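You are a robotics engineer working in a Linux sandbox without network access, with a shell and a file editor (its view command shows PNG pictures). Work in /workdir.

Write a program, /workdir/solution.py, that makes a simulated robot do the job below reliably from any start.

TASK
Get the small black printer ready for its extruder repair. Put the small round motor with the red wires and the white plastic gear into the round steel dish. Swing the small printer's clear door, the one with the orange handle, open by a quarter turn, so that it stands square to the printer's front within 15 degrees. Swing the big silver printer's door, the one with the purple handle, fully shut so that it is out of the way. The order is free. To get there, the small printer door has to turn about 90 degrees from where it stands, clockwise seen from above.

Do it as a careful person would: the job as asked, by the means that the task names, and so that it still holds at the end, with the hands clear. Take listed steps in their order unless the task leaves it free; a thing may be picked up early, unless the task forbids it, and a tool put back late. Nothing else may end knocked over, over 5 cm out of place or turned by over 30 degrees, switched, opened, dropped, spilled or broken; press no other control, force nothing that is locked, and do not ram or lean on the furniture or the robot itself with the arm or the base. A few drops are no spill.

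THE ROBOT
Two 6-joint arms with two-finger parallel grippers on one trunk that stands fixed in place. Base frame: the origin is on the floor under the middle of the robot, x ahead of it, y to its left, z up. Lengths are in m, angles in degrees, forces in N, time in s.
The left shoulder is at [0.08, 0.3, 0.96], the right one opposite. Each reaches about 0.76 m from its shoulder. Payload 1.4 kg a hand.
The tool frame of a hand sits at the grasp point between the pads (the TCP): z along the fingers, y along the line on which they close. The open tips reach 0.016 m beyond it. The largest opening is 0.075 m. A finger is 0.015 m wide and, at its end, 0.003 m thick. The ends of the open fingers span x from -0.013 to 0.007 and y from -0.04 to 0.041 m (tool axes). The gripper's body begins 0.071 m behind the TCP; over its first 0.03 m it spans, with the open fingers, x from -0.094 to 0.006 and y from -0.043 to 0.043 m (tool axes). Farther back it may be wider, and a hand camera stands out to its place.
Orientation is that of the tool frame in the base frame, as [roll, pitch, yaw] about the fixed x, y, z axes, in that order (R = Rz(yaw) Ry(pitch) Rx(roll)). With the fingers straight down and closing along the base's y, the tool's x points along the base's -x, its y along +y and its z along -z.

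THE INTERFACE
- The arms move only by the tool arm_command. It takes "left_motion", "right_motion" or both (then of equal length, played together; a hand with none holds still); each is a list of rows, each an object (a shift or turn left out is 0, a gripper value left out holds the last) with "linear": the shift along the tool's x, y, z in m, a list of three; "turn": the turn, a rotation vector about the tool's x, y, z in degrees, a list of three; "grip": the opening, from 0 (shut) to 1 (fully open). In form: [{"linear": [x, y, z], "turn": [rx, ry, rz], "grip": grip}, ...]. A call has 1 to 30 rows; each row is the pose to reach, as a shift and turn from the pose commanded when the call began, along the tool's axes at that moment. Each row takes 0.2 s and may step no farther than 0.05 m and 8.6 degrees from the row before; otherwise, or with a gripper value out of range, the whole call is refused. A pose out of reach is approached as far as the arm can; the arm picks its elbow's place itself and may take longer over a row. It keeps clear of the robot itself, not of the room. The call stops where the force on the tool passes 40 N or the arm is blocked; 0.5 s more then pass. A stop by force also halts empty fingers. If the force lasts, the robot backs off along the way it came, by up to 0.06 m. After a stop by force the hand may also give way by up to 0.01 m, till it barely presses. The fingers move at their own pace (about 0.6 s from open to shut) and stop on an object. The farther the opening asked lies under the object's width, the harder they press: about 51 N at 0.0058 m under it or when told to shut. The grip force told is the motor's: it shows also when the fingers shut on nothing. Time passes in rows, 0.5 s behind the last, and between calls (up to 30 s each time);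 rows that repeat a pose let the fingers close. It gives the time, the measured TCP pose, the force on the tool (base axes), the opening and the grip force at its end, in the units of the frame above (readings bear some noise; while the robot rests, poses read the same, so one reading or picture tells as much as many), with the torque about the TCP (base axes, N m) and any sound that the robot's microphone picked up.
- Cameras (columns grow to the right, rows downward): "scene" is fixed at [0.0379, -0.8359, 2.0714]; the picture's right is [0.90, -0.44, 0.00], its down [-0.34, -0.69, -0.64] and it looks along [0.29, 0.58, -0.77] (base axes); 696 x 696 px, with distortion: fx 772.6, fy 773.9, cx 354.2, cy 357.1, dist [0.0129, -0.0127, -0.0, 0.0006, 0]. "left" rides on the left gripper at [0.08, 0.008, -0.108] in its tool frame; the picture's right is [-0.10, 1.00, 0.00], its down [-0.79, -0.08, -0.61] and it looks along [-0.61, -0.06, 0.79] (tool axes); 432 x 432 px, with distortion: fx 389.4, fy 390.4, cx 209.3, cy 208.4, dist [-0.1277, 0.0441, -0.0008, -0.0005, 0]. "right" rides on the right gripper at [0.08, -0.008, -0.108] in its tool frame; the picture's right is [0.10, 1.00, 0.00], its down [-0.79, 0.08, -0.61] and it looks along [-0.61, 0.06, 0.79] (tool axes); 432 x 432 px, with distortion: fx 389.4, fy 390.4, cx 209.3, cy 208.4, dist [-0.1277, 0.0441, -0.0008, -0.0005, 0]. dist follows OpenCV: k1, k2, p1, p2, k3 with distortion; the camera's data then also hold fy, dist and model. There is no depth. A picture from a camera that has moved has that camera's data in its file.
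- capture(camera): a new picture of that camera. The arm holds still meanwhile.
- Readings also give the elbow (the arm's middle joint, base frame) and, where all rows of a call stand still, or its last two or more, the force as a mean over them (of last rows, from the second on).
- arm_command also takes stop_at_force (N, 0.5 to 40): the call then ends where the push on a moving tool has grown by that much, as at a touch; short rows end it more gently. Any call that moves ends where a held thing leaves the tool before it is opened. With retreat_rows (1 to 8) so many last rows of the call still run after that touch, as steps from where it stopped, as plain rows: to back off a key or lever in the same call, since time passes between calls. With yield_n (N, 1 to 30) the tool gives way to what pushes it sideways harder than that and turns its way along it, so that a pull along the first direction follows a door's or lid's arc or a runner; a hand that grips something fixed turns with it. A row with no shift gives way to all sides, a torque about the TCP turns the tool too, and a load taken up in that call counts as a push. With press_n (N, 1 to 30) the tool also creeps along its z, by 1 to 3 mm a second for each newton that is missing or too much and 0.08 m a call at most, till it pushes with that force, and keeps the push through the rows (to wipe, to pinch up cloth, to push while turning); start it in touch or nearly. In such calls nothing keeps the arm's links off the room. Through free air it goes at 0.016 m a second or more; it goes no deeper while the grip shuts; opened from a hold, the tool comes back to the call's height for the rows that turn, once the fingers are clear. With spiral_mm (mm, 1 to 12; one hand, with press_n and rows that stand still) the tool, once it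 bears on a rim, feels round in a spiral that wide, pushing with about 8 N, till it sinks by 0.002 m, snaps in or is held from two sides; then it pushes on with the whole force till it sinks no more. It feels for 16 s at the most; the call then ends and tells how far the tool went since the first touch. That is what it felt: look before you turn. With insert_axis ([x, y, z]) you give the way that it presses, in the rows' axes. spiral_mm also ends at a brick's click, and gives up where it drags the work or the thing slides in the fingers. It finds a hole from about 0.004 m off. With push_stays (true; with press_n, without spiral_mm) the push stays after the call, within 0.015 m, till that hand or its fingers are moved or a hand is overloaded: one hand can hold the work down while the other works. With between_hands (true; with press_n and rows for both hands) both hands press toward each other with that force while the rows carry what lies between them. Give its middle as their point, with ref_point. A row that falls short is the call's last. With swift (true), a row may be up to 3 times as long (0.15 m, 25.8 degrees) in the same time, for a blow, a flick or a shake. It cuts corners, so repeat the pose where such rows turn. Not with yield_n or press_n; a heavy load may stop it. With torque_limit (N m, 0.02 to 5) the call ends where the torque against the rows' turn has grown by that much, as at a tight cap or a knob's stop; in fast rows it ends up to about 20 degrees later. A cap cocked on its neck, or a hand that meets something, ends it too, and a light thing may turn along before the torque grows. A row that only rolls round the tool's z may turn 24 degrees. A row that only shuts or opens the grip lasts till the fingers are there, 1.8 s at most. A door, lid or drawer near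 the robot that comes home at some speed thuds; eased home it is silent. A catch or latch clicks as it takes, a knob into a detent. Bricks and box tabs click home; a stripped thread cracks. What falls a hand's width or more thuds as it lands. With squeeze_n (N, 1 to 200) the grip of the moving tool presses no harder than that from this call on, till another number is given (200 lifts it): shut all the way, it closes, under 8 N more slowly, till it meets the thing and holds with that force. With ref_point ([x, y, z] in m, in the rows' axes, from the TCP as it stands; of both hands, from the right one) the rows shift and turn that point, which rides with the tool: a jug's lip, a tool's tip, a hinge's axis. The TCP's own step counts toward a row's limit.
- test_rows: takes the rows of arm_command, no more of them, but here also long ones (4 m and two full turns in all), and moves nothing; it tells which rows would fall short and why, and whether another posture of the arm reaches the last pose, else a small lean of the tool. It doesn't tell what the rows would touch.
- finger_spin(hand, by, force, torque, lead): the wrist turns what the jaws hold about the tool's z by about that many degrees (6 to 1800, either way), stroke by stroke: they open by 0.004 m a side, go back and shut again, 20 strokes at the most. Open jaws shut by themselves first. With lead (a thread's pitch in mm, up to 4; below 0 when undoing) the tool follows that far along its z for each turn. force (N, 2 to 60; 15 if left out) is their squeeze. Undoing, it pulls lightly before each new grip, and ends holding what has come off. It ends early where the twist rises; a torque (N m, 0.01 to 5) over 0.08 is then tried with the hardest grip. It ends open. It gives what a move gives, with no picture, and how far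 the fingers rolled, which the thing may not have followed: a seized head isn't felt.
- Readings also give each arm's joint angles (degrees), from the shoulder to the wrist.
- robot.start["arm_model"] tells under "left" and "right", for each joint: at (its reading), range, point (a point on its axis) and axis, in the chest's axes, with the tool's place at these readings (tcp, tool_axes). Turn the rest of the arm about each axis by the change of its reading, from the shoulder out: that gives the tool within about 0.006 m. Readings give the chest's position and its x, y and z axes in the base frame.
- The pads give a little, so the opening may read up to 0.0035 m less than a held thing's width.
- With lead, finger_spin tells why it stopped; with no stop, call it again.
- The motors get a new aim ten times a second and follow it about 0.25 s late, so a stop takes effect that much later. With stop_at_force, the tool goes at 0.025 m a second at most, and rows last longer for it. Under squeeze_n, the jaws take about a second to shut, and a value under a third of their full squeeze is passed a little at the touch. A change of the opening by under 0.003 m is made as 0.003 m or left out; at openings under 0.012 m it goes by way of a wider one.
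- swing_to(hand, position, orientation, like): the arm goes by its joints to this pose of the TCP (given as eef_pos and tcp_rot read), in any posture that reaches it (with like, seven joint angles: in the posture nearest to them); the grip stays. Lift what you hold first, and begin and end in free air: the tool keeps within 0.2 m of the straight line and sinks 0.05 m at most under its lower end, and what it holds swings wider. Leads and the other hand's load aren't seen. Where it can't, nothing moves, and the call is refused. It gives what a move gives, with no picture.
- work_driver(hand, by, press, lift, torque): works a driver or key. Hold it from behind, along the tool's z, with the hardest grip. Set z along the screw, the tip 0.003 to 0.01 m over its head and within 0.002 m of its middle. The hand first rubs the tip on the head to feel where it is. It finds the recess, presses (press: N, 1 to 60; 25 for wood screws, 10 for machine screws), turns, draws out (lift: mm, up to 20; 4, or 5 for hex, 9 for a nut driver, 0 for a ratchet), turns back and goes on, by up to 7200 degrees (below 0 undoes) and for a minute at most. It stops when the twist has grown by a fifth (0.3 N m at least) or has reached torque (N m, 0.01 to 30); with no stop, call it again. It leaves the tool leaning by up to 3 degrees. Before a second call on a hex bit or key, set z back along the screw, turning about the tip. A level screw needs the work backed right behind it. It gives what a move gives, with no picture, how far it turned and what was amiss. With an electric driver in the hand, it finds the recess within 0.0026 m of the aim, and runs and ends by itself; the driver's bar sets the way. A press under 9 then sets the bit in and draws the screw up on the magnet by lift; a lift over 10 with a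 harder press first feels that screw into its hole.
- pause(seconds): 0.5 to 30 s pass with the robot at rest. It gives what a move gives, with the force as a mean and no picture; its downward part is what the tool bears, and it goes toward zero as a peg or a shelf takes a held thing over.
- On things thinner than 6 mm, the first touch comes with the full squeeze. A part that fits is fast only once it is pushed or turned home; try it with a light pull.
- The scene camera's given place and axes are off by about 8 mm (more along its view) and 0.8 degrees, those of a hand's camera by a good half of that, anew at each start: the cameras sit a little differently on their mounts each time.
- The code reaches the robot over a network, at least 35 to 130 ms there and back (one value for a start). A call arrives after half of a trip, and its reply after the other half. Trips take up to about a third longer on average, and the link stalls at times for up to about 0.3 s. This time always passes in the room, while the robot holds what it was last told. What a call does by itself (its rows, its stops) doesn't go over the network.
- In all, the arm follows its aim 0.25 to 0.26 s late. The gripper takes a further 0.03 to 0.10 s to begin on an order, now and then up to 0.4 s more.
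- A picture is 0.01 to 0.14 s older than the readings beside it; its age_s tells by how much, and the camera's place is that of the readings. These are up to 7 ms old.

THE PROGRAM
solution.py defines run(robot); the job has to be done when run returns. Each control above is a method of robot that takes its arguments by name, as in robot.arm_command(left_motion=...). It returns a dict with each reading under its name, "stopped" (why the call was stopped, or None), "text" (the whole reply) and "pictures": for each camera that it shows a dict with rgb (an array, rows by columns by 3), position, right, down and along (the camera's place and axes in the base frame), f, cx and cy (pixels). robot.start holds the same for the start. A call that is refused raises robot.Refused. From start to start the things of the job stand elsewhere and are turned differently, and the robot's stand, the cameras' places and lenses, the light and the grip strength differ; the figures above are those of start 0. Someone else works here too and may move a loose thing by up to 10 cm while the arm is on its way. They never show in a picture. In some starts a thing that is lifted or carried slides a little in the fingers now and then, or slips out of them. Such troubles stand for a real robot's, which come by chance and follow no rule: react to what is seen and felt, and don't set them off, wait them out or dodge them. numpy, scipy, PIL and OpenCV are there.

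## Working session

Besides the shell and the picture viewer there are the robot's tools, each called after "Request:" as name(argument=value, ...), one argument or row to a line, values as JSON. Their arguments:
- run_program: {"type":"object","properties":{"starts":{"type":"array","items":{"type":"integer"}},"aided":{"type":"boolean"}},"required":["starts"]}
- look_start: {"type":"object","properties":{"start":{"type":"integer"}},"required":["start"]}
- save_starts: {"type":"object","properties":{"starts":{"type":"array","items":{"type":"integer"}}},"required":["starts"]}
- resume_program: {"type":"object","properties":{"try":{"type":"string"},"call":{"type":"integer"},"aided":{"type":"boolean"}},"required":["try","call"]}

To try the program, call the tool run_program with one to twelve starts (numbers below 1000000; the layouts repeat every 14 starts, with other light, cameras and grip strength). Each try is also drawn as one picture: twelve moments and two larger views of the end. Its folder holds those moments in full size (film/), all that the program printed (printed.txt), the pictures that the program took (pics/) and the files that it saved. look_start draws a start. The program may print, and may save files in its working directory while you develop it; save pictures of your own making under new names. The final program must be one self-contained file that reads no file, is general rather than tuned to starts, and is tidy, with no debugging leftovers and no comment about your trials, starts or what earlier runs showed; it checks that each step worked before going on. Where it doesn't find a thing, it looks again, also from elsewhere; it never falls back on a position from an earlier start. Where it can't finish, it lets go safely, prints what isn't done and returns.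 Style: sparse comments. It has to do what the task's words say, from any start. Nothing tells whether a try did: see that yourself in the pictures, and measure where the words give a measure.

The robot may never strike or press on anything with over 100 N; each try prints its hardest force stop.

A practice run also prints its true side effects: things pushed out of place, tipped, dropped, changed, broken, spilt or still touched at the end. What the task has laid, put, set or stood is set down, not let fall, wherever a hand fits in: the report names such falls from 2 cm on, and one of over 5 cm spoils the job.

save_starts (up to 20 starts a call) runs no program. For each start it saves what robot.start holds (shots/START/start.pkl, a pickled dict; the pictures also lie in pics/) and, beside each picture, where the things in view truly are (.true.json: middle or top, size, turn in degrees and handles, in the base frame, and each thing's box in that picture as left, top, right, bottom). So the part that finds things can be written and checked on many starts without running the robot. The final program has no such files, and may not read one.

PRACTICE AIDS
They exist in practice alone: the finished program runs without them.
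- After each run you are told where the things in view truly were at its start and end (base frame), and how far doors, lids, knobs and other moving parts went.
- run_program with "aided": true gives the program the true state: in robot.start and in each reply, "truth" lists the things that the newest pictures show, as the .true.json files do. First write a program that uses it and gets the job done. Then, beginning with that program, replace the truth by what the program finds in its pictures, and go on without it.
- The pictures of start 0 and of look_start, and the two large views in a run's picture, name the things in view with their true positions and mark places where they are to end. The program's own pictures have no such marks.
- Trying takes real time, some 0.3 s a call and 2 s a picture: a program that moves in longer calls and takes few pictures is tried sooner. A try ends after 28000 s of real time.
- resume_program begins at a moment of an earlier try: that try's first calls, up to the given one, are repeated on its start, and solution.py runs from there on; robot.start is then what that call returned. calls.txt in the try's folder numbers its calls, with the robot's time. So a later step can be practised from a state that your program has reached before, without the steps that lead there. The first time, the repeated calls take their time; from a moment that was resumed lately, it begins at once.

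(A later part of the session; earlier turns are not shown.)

```bash
cd /workdir && ls dev runs | head -150 && wc -l dev/p*_*.py
```

```text
dev:
ba.py
base.py
cam.py
debug.py
fing.py
kin.py
mk.sh
mont.py
off.py
old
p1_core.py
p2_vision.py
p3_arm.py
p4_bench.py
p5_doors.py
p6_run.py
show.sh
sum.sh
t1.py
t10.py
t2.py
t3.py
t4.py
t5.py
t6.py
t7.py
t8.py
t9.py

runs:
002_start0
003_start0
003_start11
004_start0
005_start11
005_start12
005_start7
005_start9
006_start10
006_start4
007_start10
007_start8
008_start0
009_start3
009_start9
010_start20
010_start21
010_start9
011_start0
011_start1
011_start11
011_start2
011_start3
011_start5
011_start6
011_start7
012_start14
012_start15
012_start16
012_start17
012_start18
012_start19
013_start0
013_start3
014_start1
014_start10
014_start2
014_start4
014_start6
014_start8
015_start29
015_start30
015_start33
015_start35
015_start36
015_start37
015_start39
015_start40
016_start14
016_start15
016_start16
016_start17
016_start18
016_start19
016_start30
016_start33
017_start14
017_start15
017_start20
017_start21
017_start36
017_start37
017_start39
017_start40
  255 dev/p1_core.py
  184 dev/p2_vision.py
   96 dev/p3_arm.py
  444 dev/p4_bench.py
  165 dev/p5_doors.py
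   27 dev/p6_run.py
 1171 total
```

```bash
cd /workdir && cat dev/p1_*.py dev/p3_*.py
```

```text
from collections import namedtuple
from itertools import product

import cv2
import numpy as np
from scipy.ndimage import gaussian_filter, map_coordinates
from scipy.optimize import least_squares, minimize
from scipy.spatial.transform import Rotation

UP = np.array([0.0, 0.0, 1.0])
JOINTS = [0, 1, 3, 4, 5, 6]
FULL_GAP = 0.075
TIP = 0.0165
# Edges of one shut finger in the tool frame: its inner face, then its outer side.
FINGER_FACE = np.array([[11.5, 0, -62], [4.7, 0, 15.5], [-7.3, 0, 18.2], [-39.5, 0, -27.2]]) / 1000
FINGER_BACK = np.array([[7.7, 0.8, 11.8], [7.7, 6.3, -15.5], [7.7, 15.7, -37.6]]) / 1000


def unit(v):
    return v / np.linalg.norm(v, axis=-1, keepdims=True)


def spin(degrees):
    return Rotation.from_euler("z", degrees, degrees=True).as_matrix()


def turn(vector):
    return Rotation.from_rotvec(vector, degrees=True).as_matrix()


def heading(v):
    return np.degrees(np.arctan2(v[1], v[0]))


def wrap(degrees):
    return (degrees + 180) % 360 - 180


def aim(yaw, down):
    """Tool axes with the fingers at that heading, dipped by `down`, closing level."""
    return Rotation.from_euler("ZY", [yaw, down + 90], degrees=True).as_matrix()


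def resample(corners, step):
    along = np.r_[0, np.cumsum(np.linalg.norm(np.diff(corners, axis=0), axis=1))]
    at = np.linspace(0, along[-1], int(np.ceil(along[-1] / step)) + 1)
    return np.stack([np.interp(at, along, c) for c in np.transpose(corners)], axis=1)


def sample(image, uv, outside=0.0):
    return map_coordinates(image, [uv[..., 1], uv[..., 0]], order=1, cval=outside)


def climb(score, start, steps, rounds=200):
    """Local maximum of score; steps give the scale of each parameter."""
    start, steps = np.array(start, float), np.array(steps, float)
    simplex = np.vstack([np.zeros(len(start)), np.eye(len(start))])
    found = minimize(lambda x: -score(start + x * steps), simplex[0], method="Nelder-Mead",
                     options={"initial_simplex": simplex, "xatol": 0.03, "fatol": 1e-4, "maxfev": rounds})
    return start + found.x * steps, -found.fun


class Reading:
    def __init__(self, reply, hand):
        self.p = np.array(reply[hand + "_eef_pos"], float)
        self.R = Rotation.from_euler("xyz", reply[hand + "_tcp_rot"], degrees=True).as_matrix()
        self.q = np.array(reply[hand + "_joint angles"], float)[JOINTS]
        self.gap = reply[hand + "_finger_gap"]
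        self.force = np.array(reply[hand + "_contact_force"], float)


class Body:
    """Geometry of one arm, with the joint and camera errors that its pictures reveal."""

    def __init__(self, start, hand):
        model = start["arm_model"][hand]
        axes, origin = np.array(start["chest axes"]).T, np.array(start["chest position"])
        self.rest = np.array(model["at"])[JOINTS]
        self.points = np.array(model["point"])[JOINTS] @ axes.T + origin
        self.axes = unit(np.array(model["axis"])[JOINTS] @ axes.T)
        self.limits = np.array(model["range"], float)[JOINTS].T
        self.tcp, self.tool = axes @ model["tcp"] + origin, axes @ np.array(model["tool_axes"]).T
        self.offsets = np.zeros(6)
        self.mount = np.zeros(3)

    def chain(self, q):
        R, t = np.eye(3), np.zeros(3)
        for point, step in zip(self.points, turn(self.axes * (q - self.rest)[:, None])):
            R, t = R @ step, t + R @ (point - step @ point)
        return R, t

    def error(self, q, offsets=None):
        """Rigid motion from the pose that is read to the real one."""
        R0, t0 = self.chain(q)
        R1, t1 = self.chain(q + (self.offsets if offsets is None else offsets))
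        return R1 @ R0.T, t1 - R1 @ R0.T @ t0

    def real(self, reading, offsets=None):
        R, t = self.error(reading.q, offsets)
        return R @ reading.p + t, R @ reading.R

    def bearing(self, p):
        return heading(p - self.points[0])

    def solve(self, p, R):
        """Joint readings for a real pose, and by how much the arm falls short of it."""
        def miss(q):
            A, t = self.chain(q + self.offsets)
            return np.r_[A @ self.tcp + t - p, 0.2 * Rotation.from_matrix(A @ self.tool @ R.T).as_rotvec()]

        guess = np.r_[self.bearing(p), 30, 90, 30, 90, 0]
        fit = least_squares(miss, guess, bounds=self.limits + [[2], [-2]], x_scale=50, gtol=1e-9, max_nfev=30)
        return fit.x, np.linalg.norm(fit.fun)

    def as_read(self, p, R):
        A, t = self.error(self.solve(p, R)[0])
        return A.T @ (p - t), A.T @ R

    def calibrate(self, views):
        """Fits the errors and returns the room's points that the views share."""
        pairs = [(i, j, *match(views[i], views[j])) for i in range(len(views)) for j in range(i)]
        pairs = [p for p in pairs if len(p[2]) >= 10]
        self.fit_mount([v for v in views if v.reading.gap > FULL_GAP - 0.002])
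        if pairs:
            self.fit_offsets(views, pairs)
        for view in views:
            view.place()
        return np.vstack([np.zeros((0, 3))] + [meet(views[i], views[j], a, b) for i, j, a, b in pairs])

    def fit_mount(self, views):
        """The fingers' outline is the only edge that stays put in all pictures."""
        edges = 0
        for view in views:
            grey = np.log(gaussian_filter(view.rgb.mean(axis=2), 0.7) + 10)
            edges = edges + np.sqrt(np.hypot(*np.gradient(grey)))
        half = np.vstack([resample(FINGER_FACE[1:], 0.0025), resample(FINGER_BACK, 0.002)])
        half[:, 1] += FULL_GAP / 2
        outline, view = np.vstack([half, half * [1, -1, 1]]), views[0]

        def score(image, shift):
            return sample(image, view.pixel((outline - view.eye - shift) @ view.tilt)).mean(axis=-1)

        grid = np.mgrid[-15:16:1.5, -15:16:1.5, -18:19:1.5].reshape(3, -1).T / 1000
        ridges = gaussian_filter(edges, 2) - gaussian_filter(edges, 8)
        rough = grid[np.argmax(score(ridges, grid[:, None]))]
        edges = gaussian_filter(edges, 1)
        self.mount = climb(lambda shift: score(edges, shift), rough, [0.001] * 3)[0]

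    def fit_offsets(self, views, pairs):
        """Joint offsets that make the sight lines to matched features meet."""
        first, second = (np.concatenate([np.full(len(p[2]), p[k]) for p in pairs]) for k in (0, 1))
        rays_a, rays_b = (np.vstack([p[k] for p in pairs]) for k in (2, 3))
        share = np.concatenate([np.full(len(p[2]), min(1, np.sqrt(40 / len(p[2])))) for p in pairs])
        spread = np.r_[0.4, 0.5, 0.7, 3, 3, 3, np.full(3 * len(views), 0.15)]

        def misses(x):
            poses = [self.real(v.reading, x[:6]) for v in views]
            eyes = np.array([p + R @ (v.eye + self.mount) for v, (p, R) in zip(views, poses)])
            axes = turn(x[6:].reshape(-1, 3)) @ np.array([R @ v.tilt for v, (_, R) in zip(views, poses)])
            a = np.einsum("nij,nj->ni", axes[first], rays_a)
            b = np.einsum("nij,nj->ni", axes[second], rays_b)
            base = eyes[second] - eyes[first]
            across_a, across_b = np.cross(base, a), np.cross(base, b)
            return views[0].f * (across_a * b).sum(1) / np.sqrt((across_a ** 2 + across_b ** 2).sum(1))

        x = np.zeros(len(spread))
        for scale in (8, 4, 2, 1, 0.7, 0.7):
            weight = share / np.sqrt(1 + (misses(x) / scale) ** 2) / max(1, scale)
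            x = least_squares(lambda x: np.r_[weight * misses(x), x / spread], x, max_nfev=3).x
        self.offsets = x[:6]


def match(a, b):
    """Sight lines, in each camera's axes, of the features that two views share."""
    (rays_a, marks_a), (rays_b, marks_b) = a.features(), b.features()
    none = np.zeros((0, 3)), np.zeros((0, 3))
    if min(len(rays_a), len(rays_b)) < 10 or np.linalg.norm(a.c - b.c) < 0.03:
        return none
    found = [(m.queryIdx, m.trainIdx) for m, n in cv2.BFMatcher().knnMatch(marks_a, marks_b, k=2)
             if m.distance < 0.75 * n.distance]
    if len(found) < 10:
        return none
    rays_a, rays_b = rays_a[[i for i, _ in found]], rays_b[[j for _, j in found]]
    normal = unit(np.cross(b.c - a.c, rays_a @ a.R.T))
    keep = np.abs((normal * (rays_b @ b.R.T)).sum(1)) < 0.06
    rays_a, rays_b = rays_a[keep], rays_b[keep]
    if len(rays_a) < 10:
        return none
    inliers = cv2.findEssentialMat(rays_a[:, :2] / rays_a[:, 2:], rays_b[:, :2] / rays_b[:, 2:],
                                   np.eye(3), cv2.RANSAC, 0.999, 1 / a.f)[1]
    return none if inliers is None else (rays_a[inliers.ravel() > 0], rays_b[inliers.ravel() > 0])


def meet(a, b, rays_a, rays_b):
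    rays_a, rays_b = rays_a @ a.R.T, rays_b @ b.R.T
    normal = np.cross(rays_a, rays_b)
    far = (np.cross(b.c - a.c, rays_b) * normal).sum(axis=1) / ((normal ** 2).sum(axis=1) + 1e-9)
    return (a.c + far[:, None] * rays_a)[np.linalg.norm(normal, axis=1) > 0.12]


class View:
    """A picture of a hand camera, placed in the base frame."""

    def __init__(self, picture, reading, body):
        self.rgb = np.asarray(picture["rgb"])[..., :3].astype(np.float32)
        self.reading, self.body, self.cache = reading, body, {}
        self.f = picture["f"]
        self.scale = np.array([self.f, picture.get("fy", self.f)])
        self.centre = np.array([picture["cx"], picture["cy"]])
        self.dist = np.array(picture.get("dist", np.zeros(5)), float)
        axes = np.array([picture["right"], picture["down"], picture["along"]]).T
        self.tilt = Rotation.from_matrix(reading.R.T @ axes).as_matrix()
        self.eye = reading.R.T @ (np.array(picture["position"]) - reading.p)
        self.place()

    def place(self):
        p, R = self.body.real(self.reading)
        self.c, self.R = p + R @ (self.eye + self.body.mount), R @ self.tilt
        self.clear = self.free_of_hand()

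    def pixel(self, points):
        k1, k2, p1, p2, k3 = self.dist
        xy = np.clip(points[..., :2] / np.maximum(points[..., 2:], 1e-3), -1.2, 1.2)
        x, y = xy[..., 0], xy[..., 1]
        r = x * x + y * y
        bend = np.stack([2 * p1 * x * y + p2 * (r + 2 * x * x), p1 * (r + 2 * y * y) + 2 * p2 * x * y], -1)
        return (xy * (1 + r * (k1 + r * (k2 + r * k3)))[..., None] + bend) * self.scale + self.centre

    def project(self, points):
        return self.pixel((points - self.c) @ self.R)

    def sight(self, uv):
        K = np.array([[self.scale[0], 0, self.centre[0]], [0, self.scale[1], self.centre[1]], [0, 0, 1]])
        xy = cv2.undistortPoints(np.array(uv, float).reshape(-1, 1, 2), K, self.dist).reshape(-1, 2)
        return unit(np.c_[xy, np.ones(len(xy))])

    def free_of_hand(self):
        hand = np.zeros(self.rgb.shape[:2], np.uint8)
        finger = np.vstack([FINGER_FACE, FINGER_BACK, [[0.01, 0.032, -0.066], [-0.07, 0.03, -0.066]]])
        finger[:, 1] += self.reading.gap / 2
        palm = np.array([[x, y, -0.062] for x in (0.004, -0.09) for y in (-0.055, 0.055)])
        for part in (finger, finger * [1, -1, 1], palm):
            uv = self.pixel((part - self.eye - self.body.mount) @ self.tilt)
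            cv2.fillConvexPoly(hand, cv2.convexHull(np.round(uv).astype(np.int32)), 1)
        return 1 - cv2.dilate(hand, np.ones((5, 5))).astype(np.float32)

    def features(self):
        if "features" not in self.cache:
            grey = (255 * (self.rgb.mean(axis=2) / 255) ** 0.6).astype(np.uint8)
            room = cv2.erode(self.clear, np.ones((11, 11))).astype(np.uint8)
            grey, room = (cv2.resize(a, None, fx=2, fy=2) for a in (grey, room))
            points, marks = cv2.SIFT_create(1500, contrastThreshold=0.015).detectAndCompute(grey, room)
            uv = np.array([p.pt for p in points]).reshape(-1, 2) / 2 - 0.375
            self.cache["features"] = (self.sight(uv) if len(uv) else uv), marks
        return self.cache["features"]


class Setback(Exception):
    """A step did not go as planned."""


def persist(failure, tries, step, *arguments):
    """Repeats a step until it tells that its goal is met; else prints what isn't done."""
    reason = "it did not hold"
    for _ in range(tries):
        try:
            if step(*arguments):
                return True
        except Setback as setback:
            reason = setback
            log('SETBACK', setback)
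    print(f"Not done: {failure} ({reason}).")
    return False


class Arm:
    """Moves one hand between real poses, given as a place, a heading and a dip."""

    def __init__(self, robot, hand):
        self.robot, self.hand, self.body = robot, hand, Body(robot.start, hand)
        self.now = Reading(robot.start, hand)
        self.sent = self.now.p, self.now.R
        self.yaw, self.down = heading(-self.now.R[:, 0]), 90
        self.lag, self.clicked = np.zeros(3), False

    @property
    def place(self):
        return self.body.real(self.now)[0]

    def rows(self, poses):
        p0, R0 = self.sent
        return [{"linear": (R0.T @ (p - p0)).tolist(),
                 "turn": Rotation.from_matrix(R0.T @ R).as_rotvec(degrees=True).tolist()} for p, R in poses]

    def play(self, poses, gap=None, **options):
        for first in range(0, len(poses), 30):
            part = poses[first:first + 30]
            rows = [row if gap is None else dict(row, grip=min(1.0, gap / FULL_GAP)) for row in self.rows(part)]
            try:
                reply = self.robot.arm_command(**{self.hand + "_motion": rows}, **options)
            except self.robot.Refused as refusal:
                raise Setback(f"a move of the {self.hand} arm was refused: {refusal}")
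            self.now, self.sent = Reading(reply, self.hand), part[-1]
            self.clicked |= "click" in reply["text"]
            if reply["stopped"]:
                self.sent, self.lag = (self.now.p, self.now.R), np.zeros(3)
                raise Setback(f"the {self.hand} arm was stopped: {reply['stopped']}")

    def glide(self, p1, R1, gap=None, step=0.04):
        p0, R0 = self.sent
        twist = Rotation.from_matrix(R0.T @ R1).as_rotvec(degrees=True)
        count = int(max(np.linalg.norm(p1 - p0) / step, np.linalg.norm(twist) / 7)) + 1
        self.play([(p0 + (p1 - p0) * k, R0 @ turn(twist * k)) for k in np.arange(1, count + 1) / count], gap)

    def move(self, place, yaw=None, down=None, gap=None, step=0.04, exact=False):
        """With `exact`, it makes up for what friction and sag took from the move before."""
        yaw, down = self.yaw if yaw is None else yaw, self.down if down is None else down
        place, trim = np.array(place, float), self.lag * exact
        if abs(yaw - self.yaw) > 120:
            self.move((self.place + place) / 2, (self.yaw + yaw) / 2, (self.down + down) / 2, gap, step)
        p, R = self.body.as_read(place, aim(yaw, down))
        self.yaw, self.down = yaw, down
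        self.glide(p + trim, R, gap, step)
        self.lag = np.clip(place + trim - self.place, -0.012, 0.012)
        return np.linalg.norm(place - self.place)

    def follow(self, places, yaws):
        self.yaw = yaws[-1]
        self.play([self.body.as_read(place, aim(yaw, self.down)) for place, yaw in zip(places, yaws)])

    def relax(self):
        self.glide(self.now.p, self.now.R)
        self.lag = np.zeros(3)

    def reaches(self, places, yaw, down):
        R = aim(yaw, down)
        if any(self.body.solve(p, R)[1] > 0.001 for p in places):
            return False
        rows = self.rows([self.body.as_read(p, R) for p in places])
        return "fall short" not in self.robot.test_rows(**{self.hand + "_motion": rows})["text"]

    def grip(self, gap, **options):
        self.play([self.sent] * 2, gap, **options)
        return self.now.gap

    def look(self):
        return View(self.robot.capture(camera=self.hand)["pictures"][self.hand], self.now, self.body)

    def look_from(self, pose):
        self.move(*pose)
        return self.look()
```

```bash
cd /workdir && cat dev/p4_*.py
```

```text
# A thing shows as a patch of some colour, radius and height, with its origin within `spread` of it.
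# `lumps` are balls that fill it; it lies on its `hull`, in one of the attitudes `rests`.
Thing = namedtuple("Thing", "name shape sure patch spread lumps hull rests", defaults=[np.zeros((1, 3)), [np.eye(3)]])
# A held part's hull and outline in the tool frame, the fingers' gap, and the tool's pose where it took the part.
Hold = namedtuple("Hold", "part hull outline gap origin")

HEADINGS = [spin(yaw) for yaw in range(0, 360, 15)]
THE_DISH = Thing("dish", DISH, 0.36, ("light", 0.055, 0.02), 0.04, [])
THE_STICK = Thing("glue stick", STICK, 0.55, ("blue", 0.016, 0.075), 0.028, [(UP * 0.084, 0.014)])
THE_MOTOR = Thing("motor", MOTOR, 0.42, ("red", 0.035, 0), 0.032,
                  [(UP * 0.002, 0.0185), ((0.017, 0.006, 0.011), 0.006), ((-0.017, -0.006, 0.011), 0.006),
                   ((-0.0415, 0.0165, 0.01), 0.008)],
                  np.vstack([circle(0.018), circle(0.018, 0.014), PLUG, PLUG * [1, 1, 0], UP * 0.021]), HEADINGS)
THE_GEAR = Thing("gear", GEAR, 0.7, ("light", 0.012, 0.01), 0.016, [(UP * 0, 0.012), (UP * 0.02, 0.006)],
                 np.vstack([circle(0.012, -0.0015), circle(0.012, 0.0015), circle(0.0025, 0.0245, 8)]),
                 [R @ turn([0, 112, 0]) for R in HEADINGS])
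THINGS = THE_DISH, THE_STICK, THE_MOTOR, THE_GEAR
FALLEN = {"motor": THE_MOTOR._replace(shape=FALLEN_MOTOR, sure=0.37, spread=0.024,
                                      rests=Rotation.random(3000, random_state=0).as_matrix()),
          "gear": THE_GEAR._replace(sure=0.6, rests=THE_GEAR.rests + [np.eye(3)])}
ON_STEEL = {"motor": THE_MOTOR._replace(shape=FALLEN_MOTOR, sure=0.33),
            "gear": FALLEN["gear"]._replace(shape=GEAR_ON_STEEL, sure=0.43)}
SQUEEZE = {"motor": 30, "gear": 15}
# Directions in each part that the fingers should close across, longer where it matters more.
ACROSS = {"motor": np.array([10 * UP, 4 * spin(20)[:, 0]]), "gear": np.array([9 * UP])}
SURVEY = [((0.26, 0.42, 0.98), 30, 100), ((0.26, 0.38, 0.98), -20, 100), ((0.26, 0.30, 0.98), 40, 100),
          ((0.30, 0.22, 0.94), -40, 90), ((0.38, 0.14, 0.98), -5, 90), ((0.38, 0.18, 0.94), -60, 90)]
WIDER = [((0.34, 0.10, 0.94), -35, 90), ((0.36, 0.30, 0.98), 0, 90), ((0.26, 0.26, 0.94), 30, 110),
         ((0.26, 0.38, 0.98), 60, 100), ((0.26, 0.46, 0.94), 0, 110), ((0.36, 0.42, 0.96), 20, 90)]
TRAVEL = 0.15
IN_DISH = 0.012


def hand_points(gap):
    """Points on the fingers, the gripper's body and the camera, in the tool frame."""
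    finger = np.vstack([resample(FINGER_FACE, 0.005), resample(FINGER_BACK, 0.005),
                        resample(FINGER_FACE[2:] + [[0, 0.003, 0], [0, 0.012, 0]], 0.005)]) + [0, gap / 2, 0]
    body = np.mgrid[-94:7:10, -50:51:10, -66:-65].reshape(3, -1).T / 1000
    camera = np.mgrid[20:101:10, -25:26:10, -90:-89].reshape(3, -1).T / 1000
    return np.vstack([finger, finger * [1, -1, 1], body, camera])


def level_distance(a, b):
    return np.linalg.norm((a - b)[..., :2], axis=-1)


def has_tumbled(thing, seen):
    return abs(np.arccos(np.clip(seen.R[2, 2], -1, 1)) - np.arccos(thing.rests[0][2, 2])) > 0.2


def is_white_disc(view, seen):
    """A bright strip runs on past the disc's ends, and a washer or a key has no plain back."""
    def shades(points):
        return sample(evidence(view, "light", 0.5), view.project(seen.place + points))

    ray = unit(seen.place - view.c)
    ends = np.outer([-1, 1], unit(np.cross(ray, seen.R[:, 2])))
    back = shades(np.vstack([circle(r, count=10) for r in (0.002, 0.005, 0.008)]) @ seen.R.T)
    return (shades(0.016 * ends) < 0.82 * shades(0.008 * ends)).all() and (
        ray @ seen.R[:, 2] < 0.2 or back.min() > 0.78 * back.max())


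def pinch_point(part, seen):
    """Where to pinch a part, and its width there."""
    if part is THE_MOTOR:
        return seen.place + 0.007 * seen.R[:, 2], 0.0365
    return (seen.place + 0.016 * seen.R[:, 2], 0.008) if seen.R[2, 2] > 0.9 else (seen.place, 0.024)


class Bench:
    """Keeps track of the loose things on the bench."""

    def __init__(self, arm):
        self.arm, self.level = arm, None
        self.known, self.left_at = {}, {}

    def survey(self):
        views = []
        for poses in (SURVEY, WIDER):
            views += [self.arm.look_from(pose) for pose in poses]
            heights = self.arm.body.calibrate(views)[:, 2]
            heights = heights[(heights > 0.5) & (heights < 0.88)]
            log('calib', self.arm.body.offsets, self.arm.body.mount * 1000, len(heights))
            if len(heights) >= 40:
                break
        else:
            raise Setback("the bench shows too little to measure it")
        self.level = heights[np.argmax((np.abs(heights[:, None] - heights) < 0.006).sum(axis=1))]
        dishes = ranked(self.search(THE_DISH, view, 0.03) for view in views)
        log('level', self.level, dishes)
        if dishes:
            self.level = np.median([dish.place[2] for dish in dishes])
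        for thing in THINGS:
            self.known[thing.name] = best_of(self.search(thing, view) for view in views)
            log(thing.name, self.known[thing.name])

    def over(self, place, height):
        return np.r_[place[:2], self.level + height]

    def near_dish(self, place, radius=0.1):
        dish = self.known.get("dish")
        return bool(dish) and level_distance(place, dish.place) < radius

    def in_dish(self, place):
        return self.near_dish(place, FLOOR_RADIUS)

    def ground(self, thing, place):
        return self.level + IN_DISH * (thing.name in FALLEN and self.in_dish(place))

    def lying(self, thing, spot, R):
        return Sighting(np.r_[spot[:2], self.ground(thing, spot) - (thing.hull @ R[2]).min()], R)

    def patches(self, thing, view):
        colour, radius, height = thing.patch
        return [p for p in blobs(view, colour, radius, self.level + height, int(0.25 / radius))
                if 0.1 < level_distance(p, self.arm.body.points[0]) < 0.6]

    def sift(self, thing, view, spot, reach, depths=(0.0,)):
        return best_of(rough_fit(thing.shape, [view], self.lying(thing, spot, R), reach, depths) for R in thing.rests)

    def search(self, thing, view, slack=0.004):
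        """The best match anywhere in the picture and within the arm's working range."""
        rough = ranked(self.sift(thing, view, spot, thing.spread) for spot in self.patches(thing, view))
        fits = [fine_fit(thing.shape, [view], guess, slack) for guess in rough[:3]]
        return best_of(s for s in fits if s.score > thing.sure and (thing is not THE_GEAR or is_white_disc(view, s)))

    def recheck(self, thing, view, before, slack, reach=0.024):
        """The best match near an earlier sighting."""
        depths = np.linspace(-slack, slack, 5) if thing is THE_DISH else (0.0,)
        if thing.name in FALLEN and (has_tumbled(thing, before) or self.near_dish(before.place)):
            thing = FALLEN[thing.name]._replace(rests=[before.R])
        seen = fine_fit(thing.shape, [view], self.sift(thing, view, before.place, reach, depths), slack)
        log('recheck', thing.name, seen)
        return seen if seen.score > thing.sure - 0.1 else None

    def rise(self):
        if self.arm.place[2] < self.level + TRAVEL - 0.02:
            self.arm.move(self.over(self.arm.place, TRAVEL))

    def look_at(self, spot):
        """Pictures of a spot from up to three sides."""
        self.rise()
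        poses = []
        for swing in (0, -45, 45, -20, 20):
            yaw = self.arm.body.bearing(spot) + swing
            ways = [(self.over(spot, TRAVEL) - spin(yaw) @ [back, 0, 0], yaw, down)
                    for back, down in ((0.03, 90), (-0.03, 110), (0.1, 80))]
            poses += [next((way for way in ways if self.arm.reaches([way[0]], *way[1:])), None)]
            if sum(map(bool, poses)) == 3:
                break
        return [self.arm.look_from(pose) for pose in sorted(filter(None, poses), key=lambda pose: pose[1])]

    def study(self, part, spot):
        """Finds a part near a spot, however it has landed there."""
        views = self.look_at(spot)
        if not views:
            return None
        dish = self.known["dish"]
        seen = dish and best_of(self.recheck(THE_DISH, view, dish, 0.008) for view in views)
        if seen or self.in_dish(spot):
            self.place_dish(seen)
        found = self.seek_in_dish(part, views) if seen else None
        if not found or found.score < ON_STEEL[part.name].sure + 0.1:
            found = best_of([found, self.seek_fallen(part, views, spot)])
        return found

    def seek_in_dish(self, part, views):
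        def room(seen):
            return self.room(part.hull @ seen.R.T + seen.place, part, True)

        thing = ON_STEEL[part.name]
        spots = np.mgrid[-36:37:9, -36:37:9, 0:1].reshape(3, -1).T / 1000 + self.known["dish"].place
        guesses = [self.lying(part, spot, R) for spot in spots if self.in_dish(spot) for R in thing.rests]
        fits = [rough_fit(thing.shape, views, guess, 0.003, step=0.003) for guess in guesses if room(guess) > -0.006]
        fits = narrow_down(thing.shape, views, fits, 27, (0.002, 0.0012), 0.004)
        log('study in dish', part.name, [(s, round(room(s) * 1000)) for s in fits[:1]])
        return best_of(s for s in fits if s.score > thing.sure and room(s) > -0.003)

    def seek_fallen(self, part, views, spot):
        thing = FALLEN[part.name]
        shape, (colour, radius, _) = thing.shape, thing.patch
        middle, step = shape.points[shape.kinds[colour]].mean(axis=0), max(0.004, radius / 4.4)
        spots = []
        for view in views:
            near = [p for p in self.patches(thing, view) if level_distance(p, spot) < 0.12][:2]
            spots += [p for p in near if all(level_distance(p, other) > thing.spread / 2 for other in spots)]
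        fits = [rough_fit(shape, views, self.lying(thing, p - R @ middle, R), thing.spread, step=step)
                for p in spots for R in thing.rests]
        turns = np.eye(3) if part is THE_MOTOR else UP[None]
        fits = narrow_down(shape, views, fits, 54, (0.6 * step, 0.0025, 0.0012), 0.02, turns)
        log('study fallen', part.name, len(spots), fits[:1])
        return best_of(s for s in fits if s.score > thing.sure)

    def place_dish(self, seen):
        """Tells whether the dish has stayed in place; if not, what lay in it has to be found anew."""
        before = self.known["dish"]
        stayed = seen and level_distance(seen.place, before.place) < 0.015
        for name in FALLEN:
            part = self.known[name]
            if part and self.in_dish(part.place):
                self.known[name] = part._replace(place=part.place + seen.place - before.place) if stayed else None
                if not stayed:
                    self.left_at[name] = (seen or before).place
        self.known["dish"] = seen
        return stayed

    def doubt(self, part):
        if self.known[part.name]:
            self.left_at[part.name], self.known[part.name] = self.known[part.name].place, None

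    def look_round(self, thing):
        self.rise()
        here = self.arm.place
        for pose in sorted(SURVEY + WIDER, key=lambda p: level_distance(p[0] + spin(p[1]) @ [0.08, 0, 0], here)):
            seen = self.search(thing, self.arm.look_from(pose))
            log('look round', thing.name, seen)
            if seen:
                return seen

    def find(self, thing):
        """Where the thing is known to be; else it is sought where it was left, then all round, then in the dish."""
        name = thing.name
        seen, spot = self.known[name], self.left_at.pop(name, None)
        if not seen and spot is not None:
            seen = self.study(thing, spot)
        seen = seen or self.look_round(thing)
        if not seen and name in FALLEN:
            seen = self.study(thing, self.find(THE_DISH).place)
        if not seen:
            raise Setback(f"the {name} is not to be seen")
        self.known[name] = seen
        return seen

    def room(self, points, part, inside=False):
        """By how much points that come down from above miss all but the part, on their side of the dish's wall."""
        gaps = [np.ones(points.shape[:-1])]
        for thing in THINGS:
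            seen = self.known[thing.name]
            if seen and thing is not part:
                for centre, radius in thing.lumps:
                    centre = seen.place + seen.R @ centre
                    gaps.append(np.maximum(level_distance(points, centre), points[..., 2] - centre[2]) - radius)
        dish = self.known["dish"]
        if dish:
            radius, height = level_distance(points, dish.place), points[..., 2] - dish.place[2]
            wall = np.interp(height, [FLOOR_HEIGHT, RIM_HEIGHT], [FLOOR_RADIUS, RIM_RADIUS - 0.002])
            gaps.append(np.maximum(wall - radius if inside else radius - RIM_RADIUS - 0.002, height - RIM_HEIGHT))
        return np.min(gaps, axis=(0, -1))


class Mover(Bench):
    """Moves the parts into the dish."""

    hold = None

    def pinch_place(self, part, seen, yaw, down):
        point = pinch_point(part, seen)[0]
        tips = max(self.ground(part, point) + 0.0035, point[2] - 0.009)
        return np.r_[point[:2], tips + 0.006 + 0.002 * (down > 90)] - aim(yaw, down) @ [-0.002, 0, TIP - 0.006]

    def opening(self, part, seen):
        return pinch_point(part, seen)[1] + (0.012 if self.near_dish(seen.place) else 0.02)

    def grasp_cost(self, part, seen, yaw, down):
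        """Low where the fingers close squarely on the part and keep clear of its neighbours."""
        R = aim(yaw, down)
        hand = hand_points(self.opening(part, seen)) @ R.T + self.pinch_place(part, seen, yaw, down)
        room = self.room(hand, part, self.in_dish(seen.place))
        return ((ACROSS[part.name] @ seen.R.T @ R[:, 1]) ** 2).sum() + (max(0, 0.015 - room) / 0.005) ** 2

    def grasp_pose(self, part, seen):
        bearing = self.arm.body.bearing(seen.place)
        choices = [(self.grasp_cost(part, seen, bearing + swing, down) + abs(down - 90) / 8 + (swing / 100) ** 2,
                    bearing + swing, down) for swing in range(-110, 111, 5) for down in (80, 90, 105, 120)]
        for cost, yaw, down in sorted(choice for choice in choices if choice[0] < min(choices)[0] + 12):
            target = self.pinch_place(part, seen, yaw, down)
            if self.arm.reaches([self.over(target, TRAVEL), self.over(target, 0.09), target], yaw, down):
                log('grasp', part.name, round(cost, 1), round(yaw), down)
                return yaw, down
        raise Setback(f"the {part.name} is out of reach")

    def nudge(self, part, seen):
        """Pushes a part out from beside the dish, away from the bench's near edge."""
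        arm, choices = self.arm, []
        for swing, sense, side in product(range(-100, 101, 10), (-1, 1), (-0.006, 0, 0.006)):
            yaw = arm.body.bearing(seen.place) + swing
            path = [self.pinch_place(part, seen, yaw, 90) + spin(yaw) @ [sense * along, side, 0]
                    for along in np.linspace(-0.045, 0.04, 8)]
            room = self.room(hand_points(0.008) @ aim(yaw, 90).T + np.array(path)[:, None], part)
            merit = min(room.min(), 0.004) + 0.2 * min(room[-1], 0.04) + 0.1 * np.hypot(*path[-1][:2]) - 0.3 * abs(side)
            choices.append((merit, yaw, path[0], path[-1]))
        for _, yaw, start, end in sorted(choices, key=lambda choice: -choice[0])[:20]:
            if arm.reaches([self.over(start, TRAVEL), start, end], yaw, 90):
                log('nudge', round(yaw), start * 1000, end * 1000)
                arm.move(self.over(start, TRAVEL), yaw, 90, 0.008)
                for height in (0.04, 0.012, 0):
                    arm.move(start + UP * height, step=0.02, exact=height < 0.04)
                arm.move(end, step=0.008, exact=True)
                arm.move(end + UP * 0.04, step=0.015)
                self.rise()
                arm.grip(FULL_GAP)
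                return

    def approach(self, part, seen, yaw, down):
        """Comes down over a part and measures it again on the way."""
        arm, cost = self.arm, self.grasp_cost(part, seen, yaw, down)
        arm.move(self.over(self.pinch_place(part, seen, yaw, down), TRAVEL), yaw, down, self.opening(part, seen))
        for height in (0.07, 0.03):
            arm.move(self.pinch_place(part, seen, yaw, down) + UP * height, step=0.025, exact=height < 0.05)
            view = arm.look()
            now = self.recheck(part, view, seen, 0.008 if part is THE_MOTOR else 0.002)
            if not now or level_distance(now.place, seen.place) > 0.02 or (
                    self.grasp_cost(part, now, yaw, down) > 1.5 * cost + 5):
                self.known[part.name] = now or self.search(part, view)
                raise Setback(f"the {part.name} is not where it was")
            if part is THE_MOTOR:
                self.level += 0.5 * (now.place[2] - 0.001 - self.lying(part, now.place, now.R).place[2])
            seen = now
        target = self.pinch_place(part, seen, yaw, down)
        arm.move(target + UP * 0.012, step=0.012, exact=True)
        if arm.move(target, step=0.012, exact=True) > 0.003:
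            arm.move(target, exact=True)
        log('miss', (arm.place - target) * 1000)
        return seen

    def pick(self, part):
        arm, seen = self.arm, self.find(part)
        yaw, down = self.grasp_pose(part, seen)
        self.rise()
        self.doubt(part)
        if self.near_dish(seen.place) and not self.in_dish(seen.place) and not has_tumbled(part, seen) and (
                self.grasp_cost(part, seen, yaw, down) > 12):
            self.nudge(part, seen)
            raise Setback(f"the {part.name} lies too near the dish")
        seen = self.approach(part, seen, yaw, down)
        (point, width), R = pinch_point(part, seen), aim(yaw, down)
        try:
            gap = arm.grip(0, squeeze_n=SQUEEZE[part.name])
            if gap < 0.002 or abs(gap - width - 0.001) > 0.011:
                raise Setback(f"the fingers missed the {part.name}")
        except Setback:
            arm.grip(self.opening(part, seen))
            raise
        centred = seen.place - R[:, 1] * ((point - arm.place) @ R[:, 1])
        hull, outline = ((points @ seen.R.T + centred - arm.place) @ R for points in (part.hull, part.shape.points))
        self.hold = Hold(part, hull, np.vstack([hull, outline]), gap, (arm.place, yaw, down))

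    def set_down_poses(self, attitudes):
        """Tool poses that lay the held part on the dish's floor, the roomiest and flattest first."""
        hold, motor, dish = self.hold, self.known["motor"], self.known["dish"]
        spots = np.mgrid[-36:37:3, -36:37:3, 0:1].reshape(3, -1).T / 1000 + dish.place + UP * IN_DISH
        hand = hand_points(hold.gap + 0.012)
        choices = []
        for yaw, down in attitudes:
            R = aim(yaw, down)
            height = -min((hold.hull @ R[2]).min(), (hand @ R[2]).min())
            places = spots + UP * height
            outline = hold.outline @ R.T + places[:, None]
            merit = self.room(np.hstack([outline, hand @ R.T + places[:, None]]), hold.part, True)
            if motor:
                wires = np.vstack(WIRES) @ motor.R.T + motor.place
                merit += 0.3 * np.minimum(level_distance(outline[:, ::4, None], wires).min(axis=(1, 2)), 0.006)
            merit -= height + (hold.hull @ R[2]).mean()
            merit -= 0.00002 * abs(yaw - self.arm.yaw) + 0.0002 * abs(down - hold.origin[2])
            choices.append((merit.max(), (places[merit.argmax()], yaw, down)))
        log('spots', [(round(c[0] * 1000), round(c[1][1]), c[1][2]) for c in choices])
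        return [pose for _, pose in sorted(choices, key=lambda choice: -choice[0])]

    def carry(self, place, yaw, down):
        """Takes the held part to above a pose, as low as the things on the way allow."""
        arm, points = self.arm, np.vstack([self.hold.hull, hand_points(self.hold.gap)])
        way = np.linspace([*arm.place[:2], self.level, arm.yaw, arm.down], [*place[:2], self.level, yaw, down], 12)
        swept = np.vstack([points @ aim(*pose[3:]).T + pose[:3] for pose in way])
        height = RIM_HEIGHT + 0.011 + self.level - swept[:, 2].min()
        while height < TRAVEL and self.room(swept + UP * height, self.hold.part) < 0.007:
            height += 0.015
        if arm.place[2] < self.level + height - 0.008:
            arm.move(self.over(arm.place, height), step=0.015)
            if arm.place[2] < self.level + height - 0.003:
                arm.move(self.over(arm.place, height), exact=True)
            self.check_hold()
        arm.move(self.over(place, height), yaw, down, step=0.025, exact=True)
        self.check_hold()

    def check_hold(self):
        if self.arm.now.gap < 0.002:
            raise Setback(f"the {self.hold.part.name} slipped out")

    def lower(self, place):
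        for height in (0.024, 0.01, 0):
            self.arm.move(place + UP * height, step=0.012, exact=True)
        log('miss', (self.arm.place - place) * 1000)
        self.check_hold()
        self.let_go(place)

    def let_go(self, spot):
        self.left_at[self.hold.part.name], self.hold = spot, None
        self.arm.grip(self.arm.now.gap + 0.012)
        self.arm.move(self.arm.place + UP * 0.04, step=0.015)
        self.rise()
        self.arm.grip(FULL_GAP)

    def put(self):
        arm, hold = self.arm, self.hold
        for part in (THE_MOTOR, THE_GEAR):
            if part is not hold.part and part.name in self.left_at:
                self.find(part)
        dish = self.find(THE_DISH)
        bearing, down = arm.body.bearing(dish.place), hold.origin[2]
        attitudes = [(yaw, dip) for yaw in arm.yaw + np.arange(-180, 181, 20) if abs(yaw - bearing) < 105
                     for dip in (down - 30, down - 15, down, down + 15, down + 30) if 75 <= dip <= 120]
        for place, yaw, down in self.set_down_poses(attitudes):
            if arm.reaches([place + UP * 0.035, place], yaw, down):
                break
        else:
            raise Setback("the dish is out of reach")
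        self.carry(place, yaw, down)
        view = arm.look()
        seen = self.recheck(THE_DISH, view, dish, 0.008) or self.recheck(THE_DISH, view, dish, 0.004, 0.12)
        if not self.place_dish(seen):
            raise Setback("the dish is not where it was")
        self.lower(self.set_down_poses([(yaw, down)])[0][0])

    def stow(self, part):
        """Tells whether the part lies in the dish; if not, moves it there."""
        if self.level is None:
            self.survey()
        if self.hold and self.arm.grip(0) < 0.002:
            back = self.hold.origin[0] - self.arm.place
            self.let_go(self.arm.place + back * min(0.5, 0.05 / (np.linalg.norm(back) + 1e-3)))
        if not self.hold:
            seen, dish = self.find(part), self.find(THE_DISH)
            if level_distance(part.hull @ seen.R.T + seen.place, dish.place).max() < RIM_RADIUS + 0.002:
                return True
            self.pick(part)
        self.put()

    def put_back(self):
        if self.hold:
            self.carry(*self.hold.origin)
            self.lower(self.hold.origin[0])
        return True
```

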